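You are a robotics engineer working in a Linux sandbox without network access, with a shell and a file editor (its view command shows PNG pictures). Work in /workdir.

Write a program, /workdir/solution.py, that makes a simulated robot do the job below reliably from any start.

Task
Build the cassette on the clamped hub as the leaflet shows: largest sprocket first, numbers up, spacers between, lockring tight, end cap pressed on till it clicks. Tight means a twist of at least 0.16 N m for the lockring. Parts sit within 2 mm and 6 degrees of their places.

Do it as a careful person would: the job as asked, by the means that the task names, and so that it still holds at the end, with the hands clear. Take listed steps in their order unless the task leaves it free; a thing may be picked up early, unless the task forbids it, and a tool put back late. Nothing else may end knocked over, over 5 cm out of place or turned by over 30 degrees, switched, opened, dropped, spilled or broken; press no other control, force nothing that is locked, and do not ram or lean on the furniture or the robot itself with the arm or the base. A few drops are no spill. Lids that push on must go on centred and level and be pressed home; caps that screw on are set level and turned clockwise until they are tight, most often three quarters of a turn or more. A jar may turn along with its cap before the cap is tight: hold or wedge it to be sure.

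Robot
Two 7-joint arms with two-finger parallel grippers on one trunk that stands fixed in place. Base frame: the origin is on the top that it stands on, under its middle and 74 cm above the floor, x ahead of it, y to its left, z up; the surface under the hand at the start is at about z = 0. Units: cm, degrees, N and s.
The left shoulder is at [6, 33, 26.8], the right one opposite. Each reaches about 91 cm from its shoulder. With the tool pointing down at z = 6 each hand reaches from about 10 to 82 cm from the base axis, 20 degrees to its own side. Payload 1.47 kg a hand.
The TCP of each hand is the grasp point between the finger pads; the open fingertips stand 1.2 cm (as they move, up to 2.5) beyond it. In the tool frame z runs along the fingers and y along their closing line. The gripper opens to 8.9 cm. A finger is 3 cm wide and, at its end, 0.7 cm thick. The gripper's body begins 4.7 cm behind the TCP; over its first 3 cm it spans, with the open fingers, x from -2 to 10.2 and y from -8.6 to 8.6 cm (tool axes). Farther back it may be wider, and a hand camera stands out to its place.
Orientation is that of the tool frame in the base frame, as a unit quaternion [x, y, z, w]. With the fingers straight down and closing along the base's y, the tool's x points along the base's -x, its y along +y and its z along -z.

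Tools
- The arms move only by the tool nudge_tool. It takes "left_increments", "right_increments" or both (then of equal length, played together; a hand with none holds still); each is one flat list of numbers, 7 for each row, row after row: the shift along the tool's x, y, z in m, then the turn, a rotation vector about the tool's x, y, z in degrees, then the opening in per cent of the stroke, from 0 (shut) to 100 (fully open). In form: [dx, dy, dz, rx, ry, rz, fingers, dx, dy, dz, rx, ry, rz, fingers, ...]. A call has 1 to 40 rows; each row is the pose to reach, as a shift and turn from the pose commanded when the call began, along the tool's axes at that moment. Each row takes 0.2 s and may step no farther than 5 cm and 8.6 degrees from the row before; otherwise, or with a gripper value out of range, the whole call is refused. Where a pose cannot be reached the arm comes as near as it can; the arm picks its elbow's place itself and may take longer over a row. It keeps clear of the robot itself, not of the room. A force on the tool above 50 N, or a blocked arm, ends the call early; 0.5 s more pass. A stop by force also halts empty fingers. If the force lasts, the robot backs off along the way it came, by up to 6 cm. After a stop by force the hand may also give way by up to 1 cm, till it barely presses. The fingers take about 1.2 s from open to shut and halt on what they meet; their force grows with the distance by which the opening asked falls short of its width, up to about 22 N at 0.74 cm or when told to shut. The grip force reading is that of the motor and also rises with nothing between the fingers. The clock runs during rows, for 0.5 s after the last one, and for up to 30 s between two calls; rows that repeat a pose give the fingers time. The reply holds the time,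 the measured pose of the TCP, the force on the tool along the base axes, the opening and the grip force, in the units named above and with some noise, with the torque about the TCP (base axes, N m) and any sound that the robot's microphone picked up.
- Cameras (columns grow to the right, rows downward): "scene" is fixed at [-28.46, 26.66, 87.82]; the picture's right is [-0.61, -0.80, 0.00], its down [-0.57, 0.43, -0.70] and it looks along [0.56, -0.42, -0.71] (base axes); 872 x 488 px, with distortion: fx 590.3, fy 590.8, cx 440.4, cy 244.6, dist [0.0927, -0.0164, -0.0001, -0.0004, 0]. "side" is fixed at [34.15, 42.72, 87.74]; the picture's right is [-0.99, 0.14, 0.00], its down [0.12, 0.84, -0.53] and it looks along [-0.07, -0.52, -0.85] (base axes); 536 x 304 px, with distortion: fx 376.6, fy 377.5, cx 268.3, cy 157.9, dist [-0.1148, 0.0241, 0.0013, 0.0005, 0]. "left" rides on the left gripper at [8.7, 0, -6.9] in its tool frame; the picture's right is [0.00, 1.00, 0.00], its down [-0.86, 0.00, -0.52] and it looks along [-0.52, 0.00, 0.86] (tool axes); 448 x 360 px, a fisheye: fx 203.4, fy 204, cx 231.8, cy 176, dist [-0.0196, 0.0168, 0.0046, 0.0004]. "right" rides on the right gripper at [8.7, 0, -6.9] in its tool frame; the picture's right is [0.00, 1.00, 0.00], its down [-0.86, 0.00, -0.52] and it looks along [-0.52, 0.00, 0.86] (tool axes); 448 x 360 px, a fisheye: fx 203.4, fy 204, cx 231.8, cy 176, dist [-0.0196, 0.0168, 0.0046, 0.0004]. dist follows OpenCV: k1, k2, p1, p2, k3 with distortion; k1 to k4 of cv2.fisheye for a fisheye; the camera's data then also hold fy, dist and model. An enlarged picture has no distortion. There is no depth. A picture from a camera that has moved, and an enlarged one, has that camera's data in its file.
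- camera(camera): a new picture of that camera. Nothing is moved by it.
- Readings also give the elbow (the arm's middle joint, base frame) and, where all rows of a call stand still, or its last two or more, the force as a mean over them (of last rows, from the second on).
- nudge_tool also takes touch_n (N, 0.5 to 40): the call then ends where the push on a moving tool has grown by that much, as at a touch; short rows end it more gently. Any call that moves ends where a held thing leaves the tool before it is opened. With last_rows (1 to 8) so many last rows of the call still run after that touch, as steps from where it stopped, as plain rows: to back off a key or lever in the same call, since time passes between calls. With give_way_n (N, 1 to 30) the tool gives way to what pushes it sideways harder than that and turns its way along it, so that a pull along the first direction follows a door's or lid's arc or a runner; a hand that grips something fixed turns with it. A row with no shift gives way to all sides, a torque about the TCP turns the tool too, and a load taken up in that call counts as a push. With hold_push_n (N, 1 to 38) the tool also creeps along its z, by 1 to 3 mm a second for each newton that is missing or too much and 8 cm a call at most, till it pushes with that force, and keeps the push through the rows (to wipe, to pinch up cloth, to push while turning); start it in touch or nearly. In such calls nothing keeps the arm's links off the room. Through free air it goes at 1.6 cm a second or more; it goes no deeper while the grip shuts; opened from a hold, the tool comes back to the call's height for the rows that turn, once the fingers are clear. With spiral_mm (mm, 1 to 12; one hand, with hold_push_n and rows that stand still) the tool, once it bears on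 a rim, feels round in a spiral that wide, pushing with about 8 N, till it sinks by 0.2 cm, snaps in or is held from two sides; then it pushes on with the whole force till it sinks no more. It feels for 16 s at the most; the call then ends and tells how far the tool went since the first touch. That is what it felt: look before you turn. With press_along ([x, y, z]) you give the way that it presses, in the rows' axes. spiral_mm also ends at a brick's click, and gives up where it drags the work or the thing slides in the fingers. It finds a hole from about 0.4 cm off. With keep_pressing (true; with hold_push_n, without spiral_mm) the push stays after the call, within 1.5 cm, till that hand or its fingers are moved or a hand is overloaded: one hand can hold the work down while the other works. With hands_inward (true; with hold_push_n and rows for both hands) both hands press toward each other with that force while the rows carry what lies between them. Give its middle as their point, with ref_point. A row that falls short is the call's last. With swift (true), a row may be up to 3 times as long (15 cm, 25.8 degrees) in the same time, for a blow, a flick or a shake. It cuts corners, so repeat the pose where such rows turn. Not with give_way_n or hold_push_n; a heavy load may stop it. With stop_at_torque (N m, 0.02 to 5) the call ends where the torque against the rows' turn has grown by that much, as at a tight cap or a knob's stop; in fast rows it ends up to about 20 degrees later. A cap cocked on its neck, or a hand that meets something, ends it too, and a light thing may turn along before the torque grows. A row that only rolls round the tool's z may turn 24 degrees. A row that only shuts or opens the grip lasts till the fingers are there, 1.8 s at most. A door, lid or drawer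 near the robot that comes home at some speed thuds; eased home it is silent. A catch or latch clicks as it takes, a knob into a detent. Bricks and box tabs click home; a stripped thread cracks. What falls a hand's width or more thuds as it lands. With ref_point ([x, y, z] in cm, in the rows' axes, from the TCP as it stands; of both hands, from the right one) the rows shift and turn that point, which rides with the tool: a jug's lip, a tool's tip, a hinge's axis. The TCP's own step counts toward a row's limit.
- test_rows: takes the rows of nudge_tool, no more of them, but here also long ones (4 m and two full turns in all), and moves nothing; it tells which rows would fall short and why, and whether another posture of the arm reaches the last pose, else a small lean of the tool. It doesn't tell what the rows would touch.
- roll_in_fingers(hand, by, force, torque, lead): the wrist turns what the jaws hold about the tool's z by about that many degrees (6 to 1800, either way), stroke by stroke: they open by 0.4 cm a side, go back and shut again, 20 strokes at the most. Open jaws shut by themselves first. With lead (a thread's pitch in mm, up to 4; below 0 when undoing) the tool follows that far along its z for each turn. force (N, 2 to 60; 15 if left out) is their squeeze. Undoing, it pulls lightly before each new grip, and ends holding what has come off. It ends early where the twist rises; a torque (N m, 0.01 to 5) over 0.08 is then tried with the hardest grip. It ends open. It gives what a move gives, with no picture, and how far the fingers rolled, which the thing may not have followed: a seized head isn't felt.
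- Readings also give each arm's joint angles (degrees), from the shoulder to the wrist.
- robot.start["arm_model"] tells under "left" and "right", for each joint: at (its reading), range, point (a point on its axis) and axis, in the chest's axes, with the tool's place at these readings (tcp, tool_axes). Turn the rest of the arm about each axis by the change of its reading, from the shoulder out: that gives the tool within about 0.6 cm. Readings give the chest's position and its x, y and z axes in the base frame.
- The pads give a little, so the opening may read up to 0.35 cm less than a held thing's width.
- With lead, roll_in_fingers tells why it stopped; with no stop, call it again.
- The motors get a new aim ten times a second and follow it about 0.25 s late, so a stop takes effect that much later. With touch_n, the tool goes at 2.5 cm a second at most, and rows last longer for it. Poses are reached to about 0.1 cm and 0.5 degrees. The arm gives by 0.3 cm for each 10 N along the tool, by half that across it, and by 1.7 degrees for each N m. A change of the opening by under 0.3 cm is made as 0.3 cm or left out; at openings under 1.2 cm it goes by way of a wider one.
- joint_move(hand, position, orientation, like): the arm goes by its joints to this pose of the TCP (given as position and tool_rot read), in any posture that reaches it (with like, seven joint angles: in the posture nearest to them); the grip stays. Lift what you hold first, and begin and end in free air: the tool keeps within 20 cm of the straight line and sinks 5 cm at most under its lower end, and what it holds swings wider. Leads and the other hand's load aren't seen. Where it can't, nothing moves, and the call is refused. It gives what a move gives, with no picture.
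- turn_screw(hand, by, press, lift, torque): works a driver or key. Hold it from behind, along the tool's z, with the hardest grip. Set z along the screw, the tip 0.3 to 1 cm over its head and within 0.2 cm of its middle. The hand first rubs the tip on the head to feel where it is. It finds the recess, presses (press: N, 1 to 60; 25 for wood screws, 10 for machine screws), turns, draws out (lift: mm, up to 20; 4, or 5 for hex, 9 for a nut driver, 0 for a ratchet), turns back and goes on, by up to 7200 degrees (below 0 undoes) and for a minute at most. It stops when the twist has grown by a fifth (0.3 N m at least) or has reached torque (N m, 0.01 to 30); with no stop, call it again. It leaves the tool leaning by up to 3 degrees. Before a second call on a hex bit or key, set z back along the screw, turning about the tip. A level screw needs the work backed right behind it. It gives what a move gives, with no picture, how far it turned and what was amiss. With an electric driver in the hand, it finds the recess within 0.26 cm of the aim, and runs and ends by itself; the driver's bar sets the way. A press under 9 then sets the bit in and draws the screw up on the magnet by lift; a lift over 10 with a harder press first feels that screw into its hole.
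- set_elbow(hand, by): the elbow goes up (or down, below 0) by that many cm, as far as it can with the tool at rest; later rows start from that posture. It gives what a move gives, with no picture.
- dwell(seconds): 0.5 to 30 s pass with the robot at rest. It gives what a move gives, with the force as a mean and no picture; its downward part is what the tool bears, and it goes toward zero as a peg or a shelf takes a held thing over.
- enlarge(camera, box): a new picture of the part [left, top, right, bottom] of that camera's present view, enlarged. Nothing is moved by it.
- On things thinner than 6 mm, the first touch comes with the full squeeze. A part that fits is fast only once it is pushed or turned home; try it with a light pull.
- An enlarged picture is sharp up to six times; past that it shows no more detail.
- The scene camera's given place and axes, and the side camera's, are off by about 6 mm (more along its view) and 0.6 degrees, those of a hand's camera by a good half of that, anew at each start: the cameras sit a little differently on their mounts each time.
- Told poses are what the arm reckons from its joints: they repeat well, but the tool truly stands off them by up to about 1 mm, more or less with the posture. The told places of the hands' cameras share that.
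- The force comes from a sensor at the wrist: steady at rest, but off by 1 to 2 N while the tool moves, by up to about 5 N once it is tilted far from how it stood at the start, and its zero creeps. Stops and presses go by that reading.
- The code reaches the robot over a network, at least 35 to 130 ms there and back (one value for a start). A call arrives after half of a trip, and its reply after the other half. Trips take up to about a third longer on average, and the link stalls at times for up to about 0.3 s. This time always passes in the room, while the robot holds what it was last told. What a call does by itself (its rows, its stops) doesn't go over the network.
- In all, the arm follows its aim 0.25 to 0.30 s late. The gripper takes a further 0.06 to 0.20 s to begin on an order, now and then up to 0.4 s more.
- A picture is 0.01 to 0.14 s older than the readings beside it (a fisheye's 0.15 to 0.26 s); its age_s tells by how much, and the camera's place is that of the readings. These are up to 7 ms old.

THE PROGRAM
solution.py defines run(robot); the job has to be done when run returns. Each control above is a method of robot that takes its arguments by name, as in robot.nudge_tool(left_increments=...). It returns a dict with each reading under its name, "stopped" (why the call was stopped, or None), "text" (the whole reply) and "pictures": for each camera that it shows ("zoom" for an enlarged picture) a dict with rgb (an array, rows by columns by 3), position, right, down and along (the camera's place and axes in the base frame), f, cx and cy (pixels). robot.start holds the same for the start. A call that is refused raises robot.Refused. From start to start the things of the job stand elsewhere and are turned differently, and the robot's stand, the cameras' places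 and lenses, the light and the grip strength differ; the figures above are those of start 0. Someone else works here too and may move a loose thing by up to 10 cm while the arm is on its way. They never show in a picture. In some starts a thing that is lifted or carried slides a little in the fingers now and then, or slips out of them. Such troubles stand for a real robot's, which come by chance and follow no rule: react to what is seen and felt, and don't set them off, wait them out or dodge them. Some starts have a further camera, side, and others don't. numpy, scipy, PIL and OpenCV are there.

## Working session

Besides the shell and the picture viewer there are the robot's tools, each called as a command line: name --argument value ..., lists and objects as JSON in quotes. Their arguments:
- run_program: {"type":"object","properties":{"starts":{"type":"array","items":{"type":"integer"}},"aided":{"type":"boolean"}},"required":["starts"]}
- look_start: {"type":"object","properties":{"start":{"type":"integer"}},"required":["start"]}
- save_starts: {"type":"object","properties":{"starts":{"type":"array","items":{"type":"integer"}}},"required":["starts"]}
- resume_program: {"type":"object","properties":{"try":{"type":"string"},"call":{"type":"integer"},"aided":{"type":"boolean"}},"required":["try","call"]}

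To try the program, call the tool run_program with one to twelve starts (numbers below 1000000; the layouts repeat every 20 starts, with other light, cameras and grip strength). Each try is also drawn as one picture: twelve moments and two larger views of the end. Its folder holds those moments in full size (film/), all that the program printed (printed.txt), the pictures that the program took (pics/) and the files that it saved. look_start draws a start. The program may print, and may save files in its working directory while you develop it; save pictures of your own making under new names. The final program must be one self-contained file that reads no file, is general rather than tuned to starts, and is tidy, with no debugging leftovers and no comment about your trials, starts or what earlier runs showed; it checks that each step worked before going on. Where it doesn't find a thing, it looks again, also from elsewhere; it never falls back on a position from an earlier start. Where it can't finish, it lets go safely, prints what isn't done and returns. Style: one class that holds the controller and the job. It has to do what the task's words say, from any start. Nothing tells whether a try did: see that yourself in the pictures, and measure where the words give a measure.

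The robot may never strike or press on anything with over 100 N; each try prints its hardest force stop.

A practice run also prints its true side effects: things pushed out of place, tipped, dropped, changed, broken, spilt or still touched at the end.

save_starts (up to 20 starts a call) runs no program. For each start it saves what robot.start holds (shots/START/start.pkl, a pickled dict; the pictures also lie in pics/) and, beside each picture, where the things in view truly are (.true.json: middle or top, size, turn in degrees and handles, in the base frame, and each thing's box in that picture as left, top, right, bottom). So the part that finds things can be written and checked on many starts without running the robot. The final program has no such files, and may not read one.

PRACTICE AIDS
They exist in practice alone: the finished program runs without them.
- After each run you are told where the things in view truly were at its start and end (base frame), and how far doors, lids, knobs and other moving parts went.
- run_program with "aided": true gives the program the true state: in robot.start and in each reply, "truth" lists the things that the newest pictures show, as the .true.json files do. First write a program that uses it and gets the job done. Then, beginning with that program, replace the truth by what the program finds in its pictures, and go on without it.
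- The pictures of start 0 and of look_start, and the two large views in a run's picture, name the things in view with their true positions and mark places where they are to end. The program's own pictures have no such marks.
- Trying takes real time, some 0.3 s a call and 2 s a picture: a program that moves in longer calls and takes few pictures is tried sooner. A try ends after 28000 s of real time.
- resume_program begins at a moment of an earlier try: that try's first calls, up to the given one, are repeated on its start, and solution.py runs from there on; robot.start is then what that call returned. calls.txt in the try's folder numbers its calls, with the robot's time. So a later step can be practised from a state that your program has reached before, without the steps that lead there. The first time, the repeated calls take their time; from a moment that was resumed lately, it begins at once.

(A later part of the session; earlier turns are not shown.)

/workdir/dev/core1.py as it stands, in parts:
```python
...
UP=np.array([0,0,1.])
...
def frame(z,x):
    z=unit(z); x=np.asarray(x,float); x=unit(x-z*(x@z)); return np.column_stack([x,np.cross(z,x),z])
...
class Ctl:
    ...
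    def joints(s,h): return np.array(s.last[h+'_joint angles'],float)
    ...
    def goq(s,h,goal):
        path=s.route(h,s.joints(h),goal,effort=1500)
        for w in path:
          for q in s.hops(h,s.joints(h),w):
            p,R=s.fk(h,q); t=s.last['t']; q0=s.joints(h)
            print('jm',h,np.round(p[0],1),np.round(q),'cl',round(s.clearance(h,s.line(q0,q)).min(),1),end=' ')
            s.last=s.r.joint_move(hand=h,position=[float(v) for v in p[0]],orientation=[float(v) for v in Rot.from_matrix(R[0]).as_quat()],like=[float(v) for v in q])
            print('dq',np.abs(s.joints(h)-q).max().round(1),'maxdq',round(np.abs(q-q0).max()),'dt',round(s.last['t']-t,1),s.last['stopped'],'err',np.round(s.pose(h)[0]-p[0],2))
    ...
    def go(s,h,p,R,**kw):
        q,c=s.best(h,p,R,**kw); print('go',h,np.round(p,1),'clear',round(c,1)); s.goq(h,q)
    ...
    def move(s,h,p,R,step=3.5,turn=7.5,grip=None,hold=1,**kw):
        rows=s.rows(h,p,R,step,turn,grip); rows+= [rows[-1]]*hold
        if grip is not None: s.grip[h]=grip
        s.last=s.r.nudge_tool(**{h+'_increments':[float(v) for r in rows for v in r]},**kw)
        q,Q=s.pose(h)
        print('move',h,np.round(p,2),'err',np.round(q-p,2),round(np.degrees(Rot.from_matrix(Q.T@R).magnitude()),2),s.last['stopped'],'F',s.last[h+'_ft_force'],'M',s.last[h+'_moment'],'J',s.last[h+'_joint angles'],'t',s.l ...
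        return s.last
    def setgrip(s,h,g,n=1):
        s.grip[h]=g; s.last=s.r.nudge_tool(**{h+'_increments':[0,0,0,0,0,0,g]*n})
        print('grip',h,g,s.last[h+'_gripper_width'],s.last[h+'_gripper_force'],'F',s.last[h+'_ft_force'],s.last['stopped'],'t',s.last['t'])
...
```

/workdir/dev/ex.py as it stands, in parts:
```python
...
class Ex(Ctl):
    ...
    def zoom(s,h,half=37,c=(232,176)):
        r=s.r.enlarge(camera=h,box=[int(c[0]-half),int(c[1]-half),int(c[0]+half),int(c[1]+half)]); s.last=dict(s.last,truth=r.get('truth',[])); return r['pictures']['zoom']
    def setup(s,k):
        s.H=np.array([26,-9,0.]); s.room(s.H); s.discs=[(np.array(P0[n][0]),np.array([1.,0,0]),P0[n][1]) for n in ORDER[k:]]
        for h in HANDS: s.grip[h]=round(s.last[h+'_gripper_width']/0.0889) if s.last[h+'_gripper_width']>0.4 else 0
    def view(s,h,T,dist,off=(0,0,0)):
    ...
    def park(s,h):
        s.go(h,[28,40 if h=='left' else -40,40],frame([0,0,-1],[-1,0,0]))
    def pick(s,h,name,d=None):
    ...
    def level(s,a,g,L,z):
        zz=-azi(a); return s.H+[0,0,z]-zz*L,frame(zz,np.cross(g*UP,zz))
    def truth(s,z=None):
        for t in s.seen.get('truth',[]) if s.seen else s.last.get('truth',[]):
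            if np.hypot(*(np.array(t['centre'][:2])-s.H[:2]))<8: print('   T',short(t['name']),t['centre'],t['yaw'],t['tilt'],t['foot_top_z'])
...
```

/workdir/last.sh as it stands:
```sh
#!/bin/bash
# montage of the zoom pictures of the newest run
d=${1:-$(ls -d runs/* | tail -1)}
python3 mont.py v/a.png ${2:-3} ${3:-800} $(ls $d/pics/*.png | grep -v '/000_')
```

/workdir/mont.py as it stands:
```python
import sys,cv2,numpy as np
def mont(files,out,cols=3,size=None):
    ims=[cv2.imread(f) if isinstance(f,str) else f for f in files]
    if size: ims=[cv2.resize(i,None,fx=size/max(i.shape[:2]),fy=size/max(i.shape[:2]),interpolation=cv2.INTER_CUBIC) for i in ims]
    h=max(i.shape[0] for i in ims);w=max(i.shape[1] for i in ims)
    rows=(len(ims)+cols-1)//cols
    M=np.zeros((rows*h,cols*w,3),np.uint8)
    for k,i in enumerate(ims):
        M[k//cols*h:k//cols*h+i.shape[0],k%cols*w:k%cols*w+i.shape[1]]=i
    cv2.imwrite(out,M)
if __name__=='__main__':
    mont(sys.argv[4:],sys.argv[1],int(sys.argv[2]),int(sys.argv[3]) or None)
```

resume_program --try "008_start0" --call 14 --aided true

```text
start 0: the program crashed; ended at 57 s after 18 calls; force stops 0; side effects: cog is still touched; picture: runs/009_start0/film.png
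truly, at the start (base frame, cm): spoke guard middle [35.2, -34.0, 7.7], turned -90.0 degrees; shiny thirty-two-tooth sprocket middle [37.6, 15.8, 7.3], turned -90.0 degrees; sprocket spacer middle [12.4, 4.3, 2.7], turned -90.0 degrees; shiny twenty-eight-tooth sprocket middle [30.3, -34.0, 6.5], turned -90.0 degrees; sprocket spacer middle [11.9, -20.6, 2.7], turned -93.0 degrees; shiny twenty-five-tooth sprocket middle [27.9, 15.8, 5.9], turned -90.0 degrees; sprocket spacer middle [18.8, 4.2, 2.7], turned -90.0 degrees; shiny twenty-two-tooth sprocket middle [32.7, 15.8, 5.3], turned -90.0 degrees; sprocket spacer middle [18.3, -20.9, 2.7], turned -93.0 degrees; shiny twenty-tooth sprocket middle [20.6, -34.0, 4.9], turned -90.0 degrees; sprocket spacer middle [25.2, 4.2, 2.7], turned -90.0 degrees; shiny eighteen-tooth sprocket middle [23.1, 15.7, 4.5], turned -90.0 degrees; sprocket spacer middle [24.7, -21.2, 2.7], turned -93.0 degrees; shiny sixteen-tooth sprocket middle [25.4, -34.0, 4.1], turned -90.0 degrees; sprocket spacer middle [31.6, 4.2, 2.7], turned -90.0 degrees; shiny fourteen-tooth sprocket middle [18.2, 15.7, 3.7], turned -90.0 degrees
truly, at the end (base frame, cm): spoke guard middle [25.8, -9.0, 10.4], turned 9.0 degrees; shiny thirty-two-tooth sprocket middle [37.6, 15.8, 22.3], turned -90.0 degrees; sprocket spacer middle [12.4, 4.3, 2.7], turned -90.0 degrees; shiny twenty-eight-tooth sprocket middle [30.3, -34.0, 6.5], turned -90.0 degrees; sprocket spacer middle [11.9, -20.6, 2.7], turned -93.0 degrees; shiny twenty-five-tooth sprocket middle [28.0, 15.8, 5.9], turned -90.0 degrees; sprocket spacer middle [18.8, 4.2, 2.7], turned -90.0 degrees; shiny twenty-two-tooth sprocket middle [32.7, 15.8, 5.3], turned -90.0 degrees; sprocket spacer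 middle [18.3, -20.9, 2.7], turned -93.0 degrees; shiny twenty-tooth sprocket middle [20.7, -34.0, 4.9], turned -90.0 degrees; sprocket spacer middle [25.2, 4.2, 2.7], turned -90.0 degrees; shiny eighteen-tooth sprocket middle [23.1, 15.7, 4.5], turned -90.0 degrees; sprocket spacer middle [24.7, -21.2, 2.7], turned -93.0 degrees; shiny sixteen-tooth sprocket middle [25.4, -34.0, 4.1], turned -90.0 degrees; sprocket spacer middle [31.6, 4.2, 2.7], turned -90.0 degrees; shiny fourteen-tooth sprocket middle [18.3, 15.6, 3.7], turned -90.0 degrees
ight [18.97 -0.49 10.9 ] err [ 0.   -0.05 -0.03] 0.0 None F [-3.9, 3.3, -2.6] M [-0.33, -0.33, 0.27] J [98.9, 47.4, -3.9, 100.5, -37.5, 114.8, 68.6] t 31.2
   T G [25.8, -9.0, 10.4] 9.0 0 [10.3, 10.5]
move right [18.97 -0.54 20.87] err [-0.01 -0.03  0.01] 0.11 None F [-3.9, 3.7, -2.7] M [-0.34, -0.34, 0.23] J [99.5, 34.4, -3.8, 103.9, -40.8, 122.7, 62.3] t 32.7
go left [28 40 40] clear 5.1
jm left [28. 40. 40.] [  87.  -78.  -28.  118.  -38.  132. -126.] cl 1.4 dq 1.9 maxdq 77 dt 2.4 None err [ 0.01  0.01 -0.04]
go right [ 28 -40  40] clear 10.7
jm right [28.8 -7.8 22.8] [ 98.  39. -31. 100. -28. 121.  79.] cl 3.3 dq 1.5 maxdq 28 dt 1.4 None err [0.05 0.06 0.  ]
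jm right [ 28. -40.  40.] [  80.   67. -150.  121.   31.  119.  109.] cl 2.1 dq 2.4 maxdq 120 dt 3.1 None err [-0.03 -0.04 -0.04]
grip right 100 8.89 0.1 F [0.3, -0.2, -0.5] None t 41.6
plan 32 left [20 -1] [200  -1] 298.7288852693936 4.525290917706061 0.5224149010863579
grip left 20 1.76 0.2 F [-0.5, -0.3, -0.2] None t 44.0
jm left [14.  23.8 42.9] [ 12. -67.  10. 126.   9. 116. -32.] cl 10.2 dq 1.2 maxdq 96 dt 2.7 None err [ 0.03 -0.03 -0.04]
jm left [37.6 18.2 29. ] [-61. -56.  47. 133.  56. 101.  64.] cl 5.8 dq 3.0 maxdq 94 dt 2.7 None err [ 0.06 -0.03 -0.03]
move left [37.6  18.25 19.02] err [-0.02  0.06  0.02] 0.33 None F [-0.8, -0.7, -0.8] M [0.03, -0.1, 0.0] J [-57.5, -54.8, 57.9, 145.3, 62.8, 86.4, 59.6] t 50.8
move left [37.6  18.25 14.02] err [ 0.05 -0.03 -0.03] 0.22 None F [-0.5, -0.8, -0.5] M [0.06, -0.06, -0.01] J [-59.3, -53.2, 66.3, 149.0, 69.0, 79.9, 56.2] t 52.4
grip left 0 0.22 18.5 F [-2.9, -0.9, -0.3] None t 53.8
move left [37.6  18.25 17.02] err [0.03 0.05 0.02] 0.88 None F [-0.7, -0.4, -1.9] M [0.01, -0.08, -0.01] J [-57.5, -53.6, 60.6, 147.3, 65.2, 83.1, 57.7] t 55.4
move left [37.6  18.25 29.02] err [0.02 0.02 0.03] 0.23 None F [-0.5, -0.6, -2.1] M [0.03, -0.06, -0.02] J [-57.7, -53.0, 46.6, 133.0, 53.6, 98.2, 65.7] t 57.0
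Traceback (most recent call last):
  File "solution.py", line 238, in run
    a,g,L=c.pick('left','32'); c.truth()
          ~~~~~~^^^^^^^^^^^^^
  File "solution.py", line 218, in pick
    s.goq(h,q2[j])
    ~~~~~^^^^^^^^^
  File "solution.py", line 121, in goq
    for w in path:
             ^^^^
TypeError: 'NoneType' object is not iterable
```

```bash
cd /workdir; head -12 runs/009_start0/printed.txt | cut -c1-260; ./last.sh runs/009_start0 2 700; cat runs/009_start0/calls.txt | tr '\n' ';'
```

```text
['stopped', 'text', 't', 'left_position', 'left_tool_rot', 'left_ft_force', 'left_moment', 'left_gripper_width', 'left_gripper_force', 'left_joint angles', 'left_elbow', 'right_position', 'right_tool_rot', 'right_ft_force', 'right_moment', 'right_gripper_width
move right [21.15 -3.22 10.  ] err [0.06 0.03 0.9 ] 0.43 stopped in row 3 (right hand): the force on the tool changed by as much as was asked; the commanded pose now lies on the row's line, as far along as the tool got F [-3.9, 3.9, -2.1] M [-0.36, -0.34, 0.23
   T G [26.0, -9.0, 10.9] 10.0 0 [10.8, 11.1]
grip right 8 0.79 0.2 F [-4.1, 3.6, -2.6] None t 29.5
   T G [25.8, -9.0, 10.5] 10.0 1 [10.2, 10.8]
move right [18.97 -0.49 10.9 ] err [ 0.   -0.05 -0.03] 0.0 None F [-3.9, 3.3, -2.6] M [-0.33, -0.33, 0.27] J [98.9, 47.4, -3.9, 100.5, -37.5, 114.8, 68.6] t 31.2
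   T G [25.8, -9.0, 10.4] 9.0 0 [10.3, 10.5]
move right [18.97 -0.54 20.87] err [-0.01 -0.03  0.01] 0.11 None F [-3.9, 3.7, -2.7] M [-0.34, -0.34, 0.23] J [99.5, 34.4, -3.8, 103.9, -40.8, 122.7, 62.3] t 32.7
go left [28 40 40] clear 5.1
jm left [28. 40. 40.] [  87.  -78.  -28.  118.  -38.  132. -126.] cl 1.4 dq 1.9 maxdq 77 dt 2.4 None err [ 0.01  0.01 -0.04]
go right [ 28 -40  40] clear 10.7
jm right [28.8 -7.8 22.8] [ 98.  39. -31. 100. -28. 121.  79.] cl 3.3 dq 1.5 maxdq 28 dt 1.4 None err [0.05 0.06 0.  ]
1 2.2 s joint_move;2 4.5 s nudge_tool;3 7.7 s joint_move;4 9.1 s nudge_tool;5 10.7 s nudge_tool;6 12.1 s nudge_tool;7 13.7 s nudge_tool;8 15.3 s nudge_tool;9 17.9 s joint_move;10 19.7 s nudge_tool;11 22.2 s joint_move;12 23.4 s nudge_tool;13 23.5 s enlarge;14 26.9 s nudge_tool;15 28.1 s nudge_tool;16 29.5 s nudge_tool;17 29.6 s enlarge;18 31.2 s nudge_tool;19 31.3 s enlarge;20 32.7 s nudge_tool;21 35.1 s joint_move;22 36.5 s joint_move;23 39.6 s joint_move;24 41.6 s nudge_tool;25 44.0 s nudge_tool;26 46.7 s joint_move;27 49.4 s joint_move;28 50.8 s nudge_tool;29 52.4 s nudge_tool;30 53.8 s nudge_tool;31 55.4 s nudge_tool;32 57.0 s nudge_tool;
```

View /workdir/v/a.png

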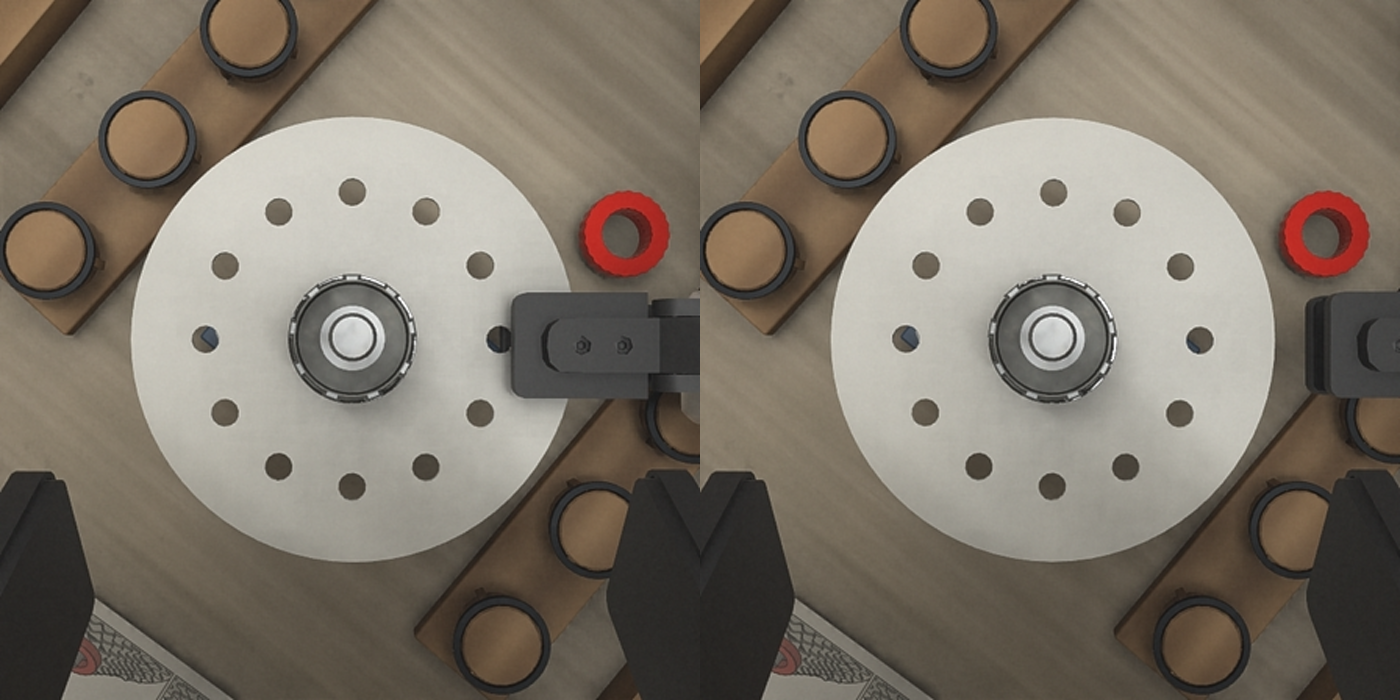

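```bash
cd /workdir/dev; python3 - <<'E'
s=open('ex.py').read()
s=s.replace("s.go(h,[28,40 if h=='left' else -40,40],frame([0,0,-1],[-1,0,0]))","s.goq(h,np.array([-35,-40,0,115,0,105,np.clip(s.joints(h)[6],-100,100)]))")
s=s.replace("s.H=np.array([26,-9,0.])","s.H=np.array([25.82,-8.97,0.])")
open('ex.py','w').write(s)
E
cat > e3.py <<'E'
def run(robot):
    c=Ex(robot); c.setup(1)
    c.discs.append((c.H+[0,0,10.4],UP,7.1))
    c.park('left');c.park('right'); c.setgrip('right',100)
    a,g,L=c.pick('left','32'); c.truth()
    p,R=c.level(a,g,L,17); c.move('left',p,R,step=1)
    c.view('right',c.H+[0,0,14.4],19)
    p,R=c.level(a,g,L,15.2); c.move('left',p,R,step=1); c.zoom('right',37);c.zoom('right',85); c.truth()
    print(a,g,L)
E
cat core1.py ex.py e3.py > ../solution.py
```

```text
(no output)
```

resume_program --try "009_start0" --call 20 --aided true

```text
start 0: the program crashed; ended at 33 s after 1 calls; force stops 0; side effects: none; picture: runs/010_start0/film.png
truly, at the start (base frame, cm): spoke guard middle [35.2, -34.0, 7.7], turned -90.0 degrees; shiny thirty-two-tooth sprocket middle [37.6, 15.8, 7.3], turned -90.0 degrees; sprocket spacer middle [12.4, 4.3, 2.7], turned -90.0 degrees; shiny twenty-eight-tooth sprocket middle [30.3, -34.0, 6.5], turned -90.0 degrees; sprocket spacer middle [11.9, -20.6, 2.7], turned -93.0 degrees; shiny twenty-five-tooth sprocket middle [27.9, 15.8, 5.9], turned -90.0 degrees; sprocket spacer middle [18.8, 4.2, 2.7], turned -90.0 degrees; shiny twenty-two-tooth sprocket middle [32.7, 15.8, 5.3], turned -90.0 degrees; sprocket spacer middle [18.3, -20.9, 2.7], turned -93.0 degrees; shiny twenty-tooth sprocket middle [20.6, -34.0, 4.9], turned -90.0 degrees; sprocket spacer middle [25.2, 4.2,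 2.7], turned -90.0 degrees; shiny eighteen-tooth sprocket middle [23.1, 15.7, 4.5], turned -90.0 degrees; sprocket spacer middle [24.7, -21.2, 2.7], turned -93.0 degrees; shiny sixteen-tooth sprocket middle [25.4, -34.0, 4.1], turned -90.0 degrees; sprocket spacer middle [31.6, 4.2, 2.7], turned -90.0 degrees; shiny fourteen-tooth sprocket middle [18.2, 15.7, 3.7], turned -90.0 degrees
truly, at the end (base frame, cm): spoke guard middle [25.8, -9.0, 10.4], turned 9.0 degrees; shiny thirty-two-tooth sprocket middle [37.6, 15.8, 7.3], turned -90.0 degrees; sprocket spacer middle [12.4, 4.3, 2.7], turned -90.0 degrees; shiny twenty-eight-tooth sprocket middle [30.3, -34.0, 6.5], turned -90.0 degrees; sprocket spacer middle [11.9, -20.6, 2.7], turned -93.0 degrees; shiny twenty-five-tooth sprocket middle [27.9, 15.8, 5.9], turned -90.0 degrees; sprocket spacer middle [18.8, 4.2, 2.7], turned -90.0 degrees; shiny twenty-two-tooth sprocket middle [32.7, 15.8, 5.3], turned -90.0 degrees; sprocket spacer middle [18.3, -20.9, 2.7], turned -93.0 degrees; shiny twenty-tooth sprocket middle [20.7, -34.0, 4.9], turned -90.0 degrees; sprocket spacer middle [25.2, 4.2, 2.7], turned -90.0 degrees; shiny eighteen-tooth sprocket middle [23.1, 15.7, 4.5], turned -90.0 degrees; sprocket spacer middle [24.7, -21.2, 2.7], turned -93.0 degrees; shiny sixteen-tooth sprocket middle [25.4, -34.0, 4.1], turned -90.0 degrees; sprocket spacer middle [31.6, 4.2, 2.7], turned -90.0 degrees; shiny fourteen-tooth sprocket middle [18.2, 15.7, 3.7], turned -90.0 degrees
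jm left [30.6 48.4 33.4] [ -25.  -16.  -12.  114.    6.  106. -117.] cl -5.3 Traceback (most recent call last):
  File "<frozen runpy>", line 203, in _run_module_as_main
  File "<frozen runpy>", line 88, in _run_code
  File "solution.py", line 232, in run
    c.park('left');c.park('right'); c.setgrip('right',100)
    ~~~~~~^^^^^^^^
  File "solution.py", line 196, in park
    s.goq(h,np.array([-35,-40,0,115,0,105,np.clip(s.joints(h)[6],-100,100)]))
    ~~~~~^^^^^^^^^^^^^^^^^^^^^^^^^^^^^^^^^^^^^^^^^^^^^^^^^^^^^^^^^^^^^^^^^^^^
  File "solution.py", line 125, in goq
    s.last=s.r.joint_move(hand=h,position=[float(v) for v in p[0]],orientation=[float(v) for v in Rot.from_matrix(R[0]).as_quat()],like=[float(v) for v in q])
           ~~~~~~~~~~~~~~^^^^^^^^^^^^^^^^^^^^^^^^^^^^^^^^^^^^^^^^^^^^^^^^^^^^^^^^^^^^^^^^^^^^^^^^^^^^^^^^^^^^^^^^^^^^^^^^^^^^^^^^^^^^^^^^^^^^^^^^^^^^^^^^^^^^^
           ~~~~~~~~~~~~^^
Refused: it found no way there; nothing moved
```

```bash
cd /workdir; ls; ls dev; cat dev/core1.py
```

```text
dev
last.sh
mont.py
pics
runs
shots
solution.py
start0
tools_dump.py
v
a1.py
a2.py
a3.py
a4.py
a5.py
a6.py
a7.py
cam.py
core1.py
e1.py
e2.py
e3.py
ex.py
kin0.py
lib0.py
import numpy as np, cv2, pickle, time
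from scipy.spatial.transform import Rotation as Rot
HANDS=('left','right')
CAM_P=np.array([8.7,0,-6.9]); CAM_R=np.array([[0,1,0],[-0.8555,0,-0.5178],[-0.5178,0,0.8555]]).T
UP=np.array([0,0,1.])
LINKS=[(0,0,0,0.5,6.4),(0,0,0,7,5.2),(0,0,0,14,5.2),(1,0,0,21,5.3),(1,0,-1,27,5.8),
(2,0,8.5,26.8,5.6),(2,0,9,33,5.2),(2,0,6,39.5,5.2),(2,0,0.5,42.5,5.2),(3,0,0,49,4.9),(3,5.25,0.5,56.1,5.2),
(4,5.25,-8,56.1,5),(4,1,-8.5,61.5,4.8),(4,-2.5,-6,67,4.8),(4,-2.5,-0.5,69,4.8),(5,-2.5,0,75,4.4),(5,-2.5,-2,81,4.4),(5,-2.5,-7,84.5,4.2),(5,-2.5,-7,90.35,4.4),
(6,-2.5,0.5,90.35,4.5),(6,-10.1,0,89,4.5),(6,-10.1,0,95,4.3)]
TOOL=[(0,0,-15.5,4.3),(0,0,-11.5,4.4),(0,2.2,-7.6,3.3),(0,-2.2,-7.6,3.3),(9.1,0,-8.2,2.1),(5.5,0,-10.5,1.2),(-4.2,0,-10,2.7)]
MAST=[(0,0,2,4.8),(3.5,0,8.5,3.2),(-1,0,8.5,3.4),(-8,0,8.5,3.4)]+[(-1.1-0.26*(z-9),0,z,2.8) for z in range(13,70,4)]+[(-18,0,74,5),(-19,0,82,7),(-15,0,90,9)]
def unit(v):
    v=np.asarray(v,float); return v/np.linalg.norm(v)
def frame(z,x):
    z=unit(z); x=np.asarray(x,float); x=unit(x-z*(x@z)); return np.column_stack([x,np.cross(z,x),z])
def skew(a): return np.array([[0,-a[2],a[1]],[a[2],0,-a[0]],[-a[1],a[0],0]])
def tip(w): return np.sqrt(30.25-(w/2-0.89)**2)-2.99
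def azi(a): return np.array([np.cos(np.radians(a)),np.sin(np.radians(a)),0])
class Ctl:
    def __init__(s,robot,start=None):
        s.r=robot; s.last=start or robot.start; s.grip={'left':100,'right':100}; s.rng=np.random.default_rng(0)
        s.arm={h:s.model(h) for h in HANDS}; s.balls=np.array(MAST,float); s.boxes=[]; s.discs=[]; s.load={h:np.zeros((0,4)) for h in HANDS}
        s.cam={h:(CAM_P,CAM_R) for h in HANDS}
    def model(s,h):
        base=np.array([6,33 if h=='left' else -33,0.]); m=-1 if h=='left' else 1
        pt=np.array([[0,0,26.8],[0,0,26.8],[0,0,56.1],[5.25,0,56.1],[-2.5,0,90.35],[-2.5,0,90.35],[-10.1,0,100.05]])+base
        ax=np.array([[0,0,m],[0,1,0],[0,0,m],[0,1,0],[0,0,m],[0,1,0],[0,0,m]],float)
        L=np.array(LINKS,float)
        return dict(pt=pt,ax=ax,K=np.array([skew(a) for a in ax]),tcp=base+[-10.1,0,115.03],R=np.diag([-1.,-1,1]),
            rng=np.array([[-175,175],[-116,118],[-175,175],[-3,181],[-175,175],[-95,178],[-175,175.]]),link=L[:,0].astype(int),c=L[:,1:4]*[1,m,1]+base,r=L[:,4])
    def chain(s,h,q):
        a=s.arm[h]; q=np.radians(np.atleast_2d(q)); n=len(q)
        R=np.empty((n,8,3,3)); t=np.zeros((n,8,3)); R[:,0]=np.eye(3)
        Q=np.eye(3)+np.sin(q)[...,None,None]*a['K']+(1-np.cos(q))[...,None,None]*(a['K']@a['K'])
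        d=a['pt']-np.einsum('njab,jb->nja',Q,a['pt'])
        for j in range(7):
            t[:,j+1]=t[:,j]+np.einsum('nab,nb->na',R[:,j],d[:,j]); R[:,j+1]=R[:,j]@Q[:,j]
        return R,t
    def fk(s,h,q):
        R,t=s.chain(h,q); a=s.arm[h]; return R[:,7]@a['tcp']+t[:,7],R[:,7]@a['R']
    def ik(s,h,p,Rg,q,iters=40,margin=6):
        a=s.arm[h]; q=np.array(np.atleast_2d(q),float)
        for _ in range(iters):
            R,t=s.chain(h,q); tcp=R[:,7]@a['tcp']+t[:,7]
            e=np.hstack([(p-tcp)/30,Rot.from_matrix(Rg@(R[:,7]@a['R']).transpose(0,2,1)).as_rotvec()])
            if np.abs(e).max()<1e-5: break
            w=np.einsum('njab,jb->nja',R[:,:7],a['ax']); o=np.einsum('njab,jb->nja',R[:,:7],a['pt'])+t[:,:7]
            J=np.concatenate([np.cross(w,tcp[:,None]-o)/30,w],2)
            dq=np.degrees(J@np.linalg.solve(J.transpose(0,2,1)@J+1e-3*np.eye(6),e[...,None]))[...,0]
            q=np.clip(q+dq/np.maximum(1,np.abs(dq).max(1,keepdims=True)/30),a['rng'][:,0]+margin,a['rng'][:,1]-margin)
        return q,np.abs(e).max(1)<1e-3
    def toolballs(s,h,w=None):
        w=(s.grip[h]*0.089 if w is None else w)/2
        t=tip(2*w); F=[(x,g*y,z,r) for g in (1,-1) for x,y,z,r in [(0,3.9+0.72*w,-4.3-0.5*w,1.5),(0,w+1.0,t-4.3,1.6),(0,w+0.4,t-1.4,1.5)]]
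        return np.vstack([TOOL,F,s.load[h]])
    def spheres(s,h,q,w=None):
        a=s.arm[h]; R,t=s.chain(h,q); T=s.toolballs(h,w)
        link=np.r_[a['link'],[7]*len(T)]; c=np.vstack([a['c'],a['tcp']+T[:,:3]@a['R'].T])
        return np.einsum('nkab,kb->nka',R[:,link],c)+t[:,link],np.r_[a['r'],T[:,3]],link
    def joints(s,h): return np.array(s.last[h+'_joint angles'],float)
    def clearance(s,h,q,w=None,other=True,tips=True):
        c,r,link=s.spheres(h,q,w); o=HANDS[h=='left']
        oc,orr,ol=s.spheres(o,s.joints(o) if isinstance(other,bool) else other)
        keep=(ol<2) if other is False else (ol>=0)
        B=np.vstack([s.balls,np.c_[oc[0],orr][keep]])
        mv=link>=2
        if not tips: mv[len(LINKS)+len(TOOL):]&=np.isin(np.arange(len(r)-len(LINKS)-len(TOOL)),[0,3])
        cm,rm=c[:,mv],r[mv]
        d=(np.sqrt(np.maximum(0,(cm**2).sum(2)[...,None]+(B[:,:3]**2).sum(1)-2*cm@B[:,:3].T))-rm[:,None]-B[:,3]).min((1,2))
        d=np.minimum(d,(cm[...,2]-rm).min(1)); d=np.minimum(d,(c[:,link==7,0]+15).min(1))
        for p,R,half in s.boxes:
            e=np.abs((cm-p)@R)-half
            d=np.minimum(d,(np.linalg.norm(np.maximum(e,0),axis=2)+np.minimum(e.max(2),0)-rm).min(1))
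        for p,n,rad in s.discs:
            e=cm-p; hh=e@n; rho=np.sqrt(np.maximum((e**2).sum(2)-hh**2,0))
            d=np.minimum(d,(np.hypot(hh,np.maximum(rho-rad,0))-rm).min(1))
        i,j=np.nonzero((link[None]-link[:,None]>=3)&~((link[:,None]==4)&(link[None]==7)&False))
        return np.minimum(d,(np.linalg.norm(c[:,i]-c[:,j],axis=2)-r[i]-r[j]).min(1))
    def postures(s,h,p,R,n=48):
        a=s.arm[h]; seeds=s.rng.uniform([-150,-70,-120,40,-170,0,-170],[150,90,120,170,170,150,170],(n,7)); seeds[0]=s.joints(h)
        q,ok=s.ik(h,np.asarray(p,float),R,seeds); return q[ok]
    def best(s,h,p,R,near=None,**kw):
        q=s.postures(h,p,R,96); near=s.joints(h) if near is None else near
        if not len(q): raise RuntimeError('no ik')
        c=s.clearance(h,q,**kw); a=s.arm[h]['rng']; lim=np.minimum(q-a[:,0],a[:,1]-q).min(1)
        sc=np.minimum(c,3)*60+np.minimum(lim,30)*2-np.linalg.norm(q-near,axis=1)*0.5
        k=sc.argmax(); return q[k],c[k]
    def line(s,q0,q1,step=3):
        return q0+np.linspace(0,1,int(np.abs(q1-q0).max()/step)+2)[:,None]*(q1-q0)
    def free(s,h,q0,q1,m):
        return s.clearance(h,s.line(q0,q1,12)).min()>=m and s.clearance(h,s.line(q0,q1)).min()>=m
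    def route(s,h,q0,goal,m=2.0,effort=600):
        m=min(m,s.clearance(h,[q0,goal]).min()-0.3); a=s.arm[h]['rng']
        if s.free(h,q0,goal,m): return [goal]
        cost=lambda P: sum(np.linalg.norm(b-a) for a,b in zip(P,P[1:]))
        V=np.clip(q0+s.rng.uniform(.1,.9,(300,1))*(goal-q0)+s.rng.normal(0,1,(300,7))*s.rng.uniform(8,45,(300,1)),a[:,0]+6,a[:,1]-6)
        V=V[s.clearance(h,V)>m+.5]
        for v in sorted(V,key=lambda v:cost([q0,v,goal]))[:120]:
            if s.free(h,q0,v,m) and s.free(h,v,goal,m): return [v,goal]
        trees=[([q0],[-1]),([goal],[-1])]
        for it in range(effort):
            A,B=trees[it%2],trees[1-it%2]
            x=np.clip(q0+s.rng.uniform()*(goal-q0)+s.rng.normal(0,25+it/15,7),a[:,0]+6,a[:,1]-6)
            i=np.linalg.norm(np.array(A[0])-x,axis=1).argmin(); d=x-A[0][i]; x=A[0][i]+d*min(1,30/np.abs(d).max())
            if not s.free(h,A[0][i],x,m): continue
            A[0].append(x);A[1].append(i); j=np.linalg.norm(np.array(B[0])-x,axis=1).argmin()
            if s.free(h,x,B[0][j],m):
                def back(T,k): return [] if k<0 else [T[0][k]]+back(T,T[1][k])
                path=back(A,len(A[0])-1)[::-1]+back(B,j); path=path[::-1] if it%2 else path
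                out=[];i=0
                while i<len(path)-1:
                    i=next(j for j in range(len(path)-1,i,-1) if j==i+1 or s.free(h,path[i],path[j],m)); out.append(path[i])
                return out
        return None
    def hops(s,h,q0,q1):
        p=s.fk(h,s.line(q0,q1))[0]; line=p[0]+np.linspace(0,1,len(p))[:,None]*(p[-1]-p[0])
        if p[:,2].min()>min(p[0,2],p[-1,2])-3.5 and np.linalg.norm(p-line,axis=1).max()<16: return [q1]
        return s.hops(h,q0,(q0+q1)/2)+s.hops(h,(q0+q1)/2,q1)
    def goq(s,h,goal):
        path=s.route(h,s.joints(h),goal,effort=1500)
        for w in path:
          for q in s.hops(h,s.joints(h),w):
            p,R=s.fk(h,q); t=s.last['t']; q0=s.joints(h)
            print('jm',h,np.round(p[0],1),np.round(q),'cl',round(s.clearance(h,s.line(q0,q)).min(),1),end=' ')
            s.last=s.r.joint_move(hand=h,position=[float(v) for v in p[0]],orientation=[float(v) for v in Rot.from_matrix(R[0]).as_quat()],like=[float(v) for v in q])
            print('dq',np.abs(s.joints(h)-q).max().round(1),'maxdq',round(np.abs(q-q0).max()),'dt',round(s.last['t']-t,1),s.last['stopped'],'err',np.round(s.pose(h)[0]-p[0],2))
    def stations(s,h,tracks,w,n=40,other=True):
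        """tracks: list of pose lists; returns (index, posture at first pose, posture at the last, penalty)"""
        idx=np.repeat(np.arange(len(tracks)),n)
        q=s.rng.uniform([-150,-70,-120,40,-170,0,-170],[150,90,120,170,170,150,170],(len(idx),7)); q[::n]=s.joints(h)
        cl=np.full(len(idx),99.); lim=cl.copy(); a=s.arm[h]['rng']; first=q
        for k in range(len(tracks[0])):
            p=np.array([t[k][0] for t in tracks])[idx]; R=np.array([t[k][1] for t in tracks])[idx]
            q2,ok=s.ik(h,p,R,q,40 if k==0 else 8)
            if k: ok&=np.abs(q2-q).max(1)<35
            q=q2
            if k==0: first=q
            idx,q,first,cl,lim=idx[ok],q[ok],first[ok],cl[ok],lim[ok]
            if not len(q): return idx,q,q,cl,cl
            cl=np.minimum(cl,s.clearance(h,q,w=w,other=other,tips=k==0)); lim=np.minimum(lim,np.minimum(q-a[:,0],a[:,1]-q).min(1))
        pen=40*np.maximum(0,4-cl)+4*np.maximum(0,20-lim)
        ok=cl>0.5
        return idx[ok],first[ok],q[ok],pen[ok],cl[ok]
    def go(s,h,p,R,**kw):
        q,c=s.best(h,p,R,**kw); print('go',h,np.round(p,1),'clear',round(c,1)); s.goq(h,q)
    def pose(s,h):
        return np.array(s.last[h+'_position'],float),Rot.from_quat(s.last[h+'_tool_rot']).as_matrix()
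    def rows(s,h,p,R,step=3.5,turn=7.5,grip=None):
        p0,R0=s.pose(h); d=R0.T@(np.asarray(p,float)-p0); rv=Rot.from_matrix(R0.T@R).as_rotvec(degrees=True)
        n=int(max(1,np.ceil(np.linalg.norm(d)/step),np.ceil(np.linalg.norm(rv)/turn)))
        g=s.grip[h] if grip is None else grip
        return [[*(d*k/n/100),*(rv*k/n),g] for k in range(1,n+1)]
    def move(s,h,p,R,step=3.5,turn=7.5,grip=None,hold=1,**kw):
        rows=s.rows(h,p,R,step,turn,grip); rows+= [rows[-1]]*hold
        if grip is not None: s.grip[h]=grip
        s.last=s.r.nudge_tool(**{h+'_increments':[float(v) for r in rows for v in r]},**kw)
        q,Q=s.pose(h)
        print('move',h,np.round(p,2),'err',np.round(q-p,2),round(np.degrees(Rot.from_matrix(Q.T@R).magnitude()),2),s.last['stopped'],'F',s.last[h+'_ft_force'],'M',s.last[h+'_moment'],'J',s.last[h+'_joint angles'],'t',s.last['t'])
        return s.last
    def setgrip(s,h,g,n=1):
        s.grip[h]=g; s.last=s.r.nudge_tool(**{h+'_increments':[0,0,0,0,0,0,g]*n})
        print('grip',h,g,s.last[h+'_gripper_width'],s.last[h+'_gripper_force'],'F',s.last[h+'_ft_force'],s.last['stopped'],'t',s.last['t'])
    def campose(s,pos,target,down):
        along=unit(np.asarray(target,float)-pos); dn=np.asarray(down,float); dn=unit(dn-along*(dn@along))
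        C=np.column_stack([np.cross(dn,along),dn,along]); R=C@CAM_R.T
        return np.asarray(pos,float)-R@CAM_P,R
    def zoom(s,h,half=37,c=(232,176)):
        return s.r.enlarge(camera=h,box=[int(c[0]-half),int(c[1]-half),int(c[0]+half),int(c[1]+half)])['pictures']['zoom']
    def room(s,H):
        I=np.eye(3); x,y=H[:2]; lean=Rot.from_euler('y',33,degrees=True).as_matrix()
        s.boxes=[(np.array([x+14,y,0])+lean@[10,0,15],lean,np.array([10,150,15.])),(np.array([x+41,0,50]),I,np.array([8,150,60.])),(np.array([x,y,7.8]),I,np.array([1.8,1.8,7.9])),
           (np.array([x,y,0]),I,np.array([16,150,3.])),(np.array([x+3,y-45,0]),I,np.array([10,14,11.])),(np.array([x,y+50,0]),I,np.array([10,14,6.]))]
```

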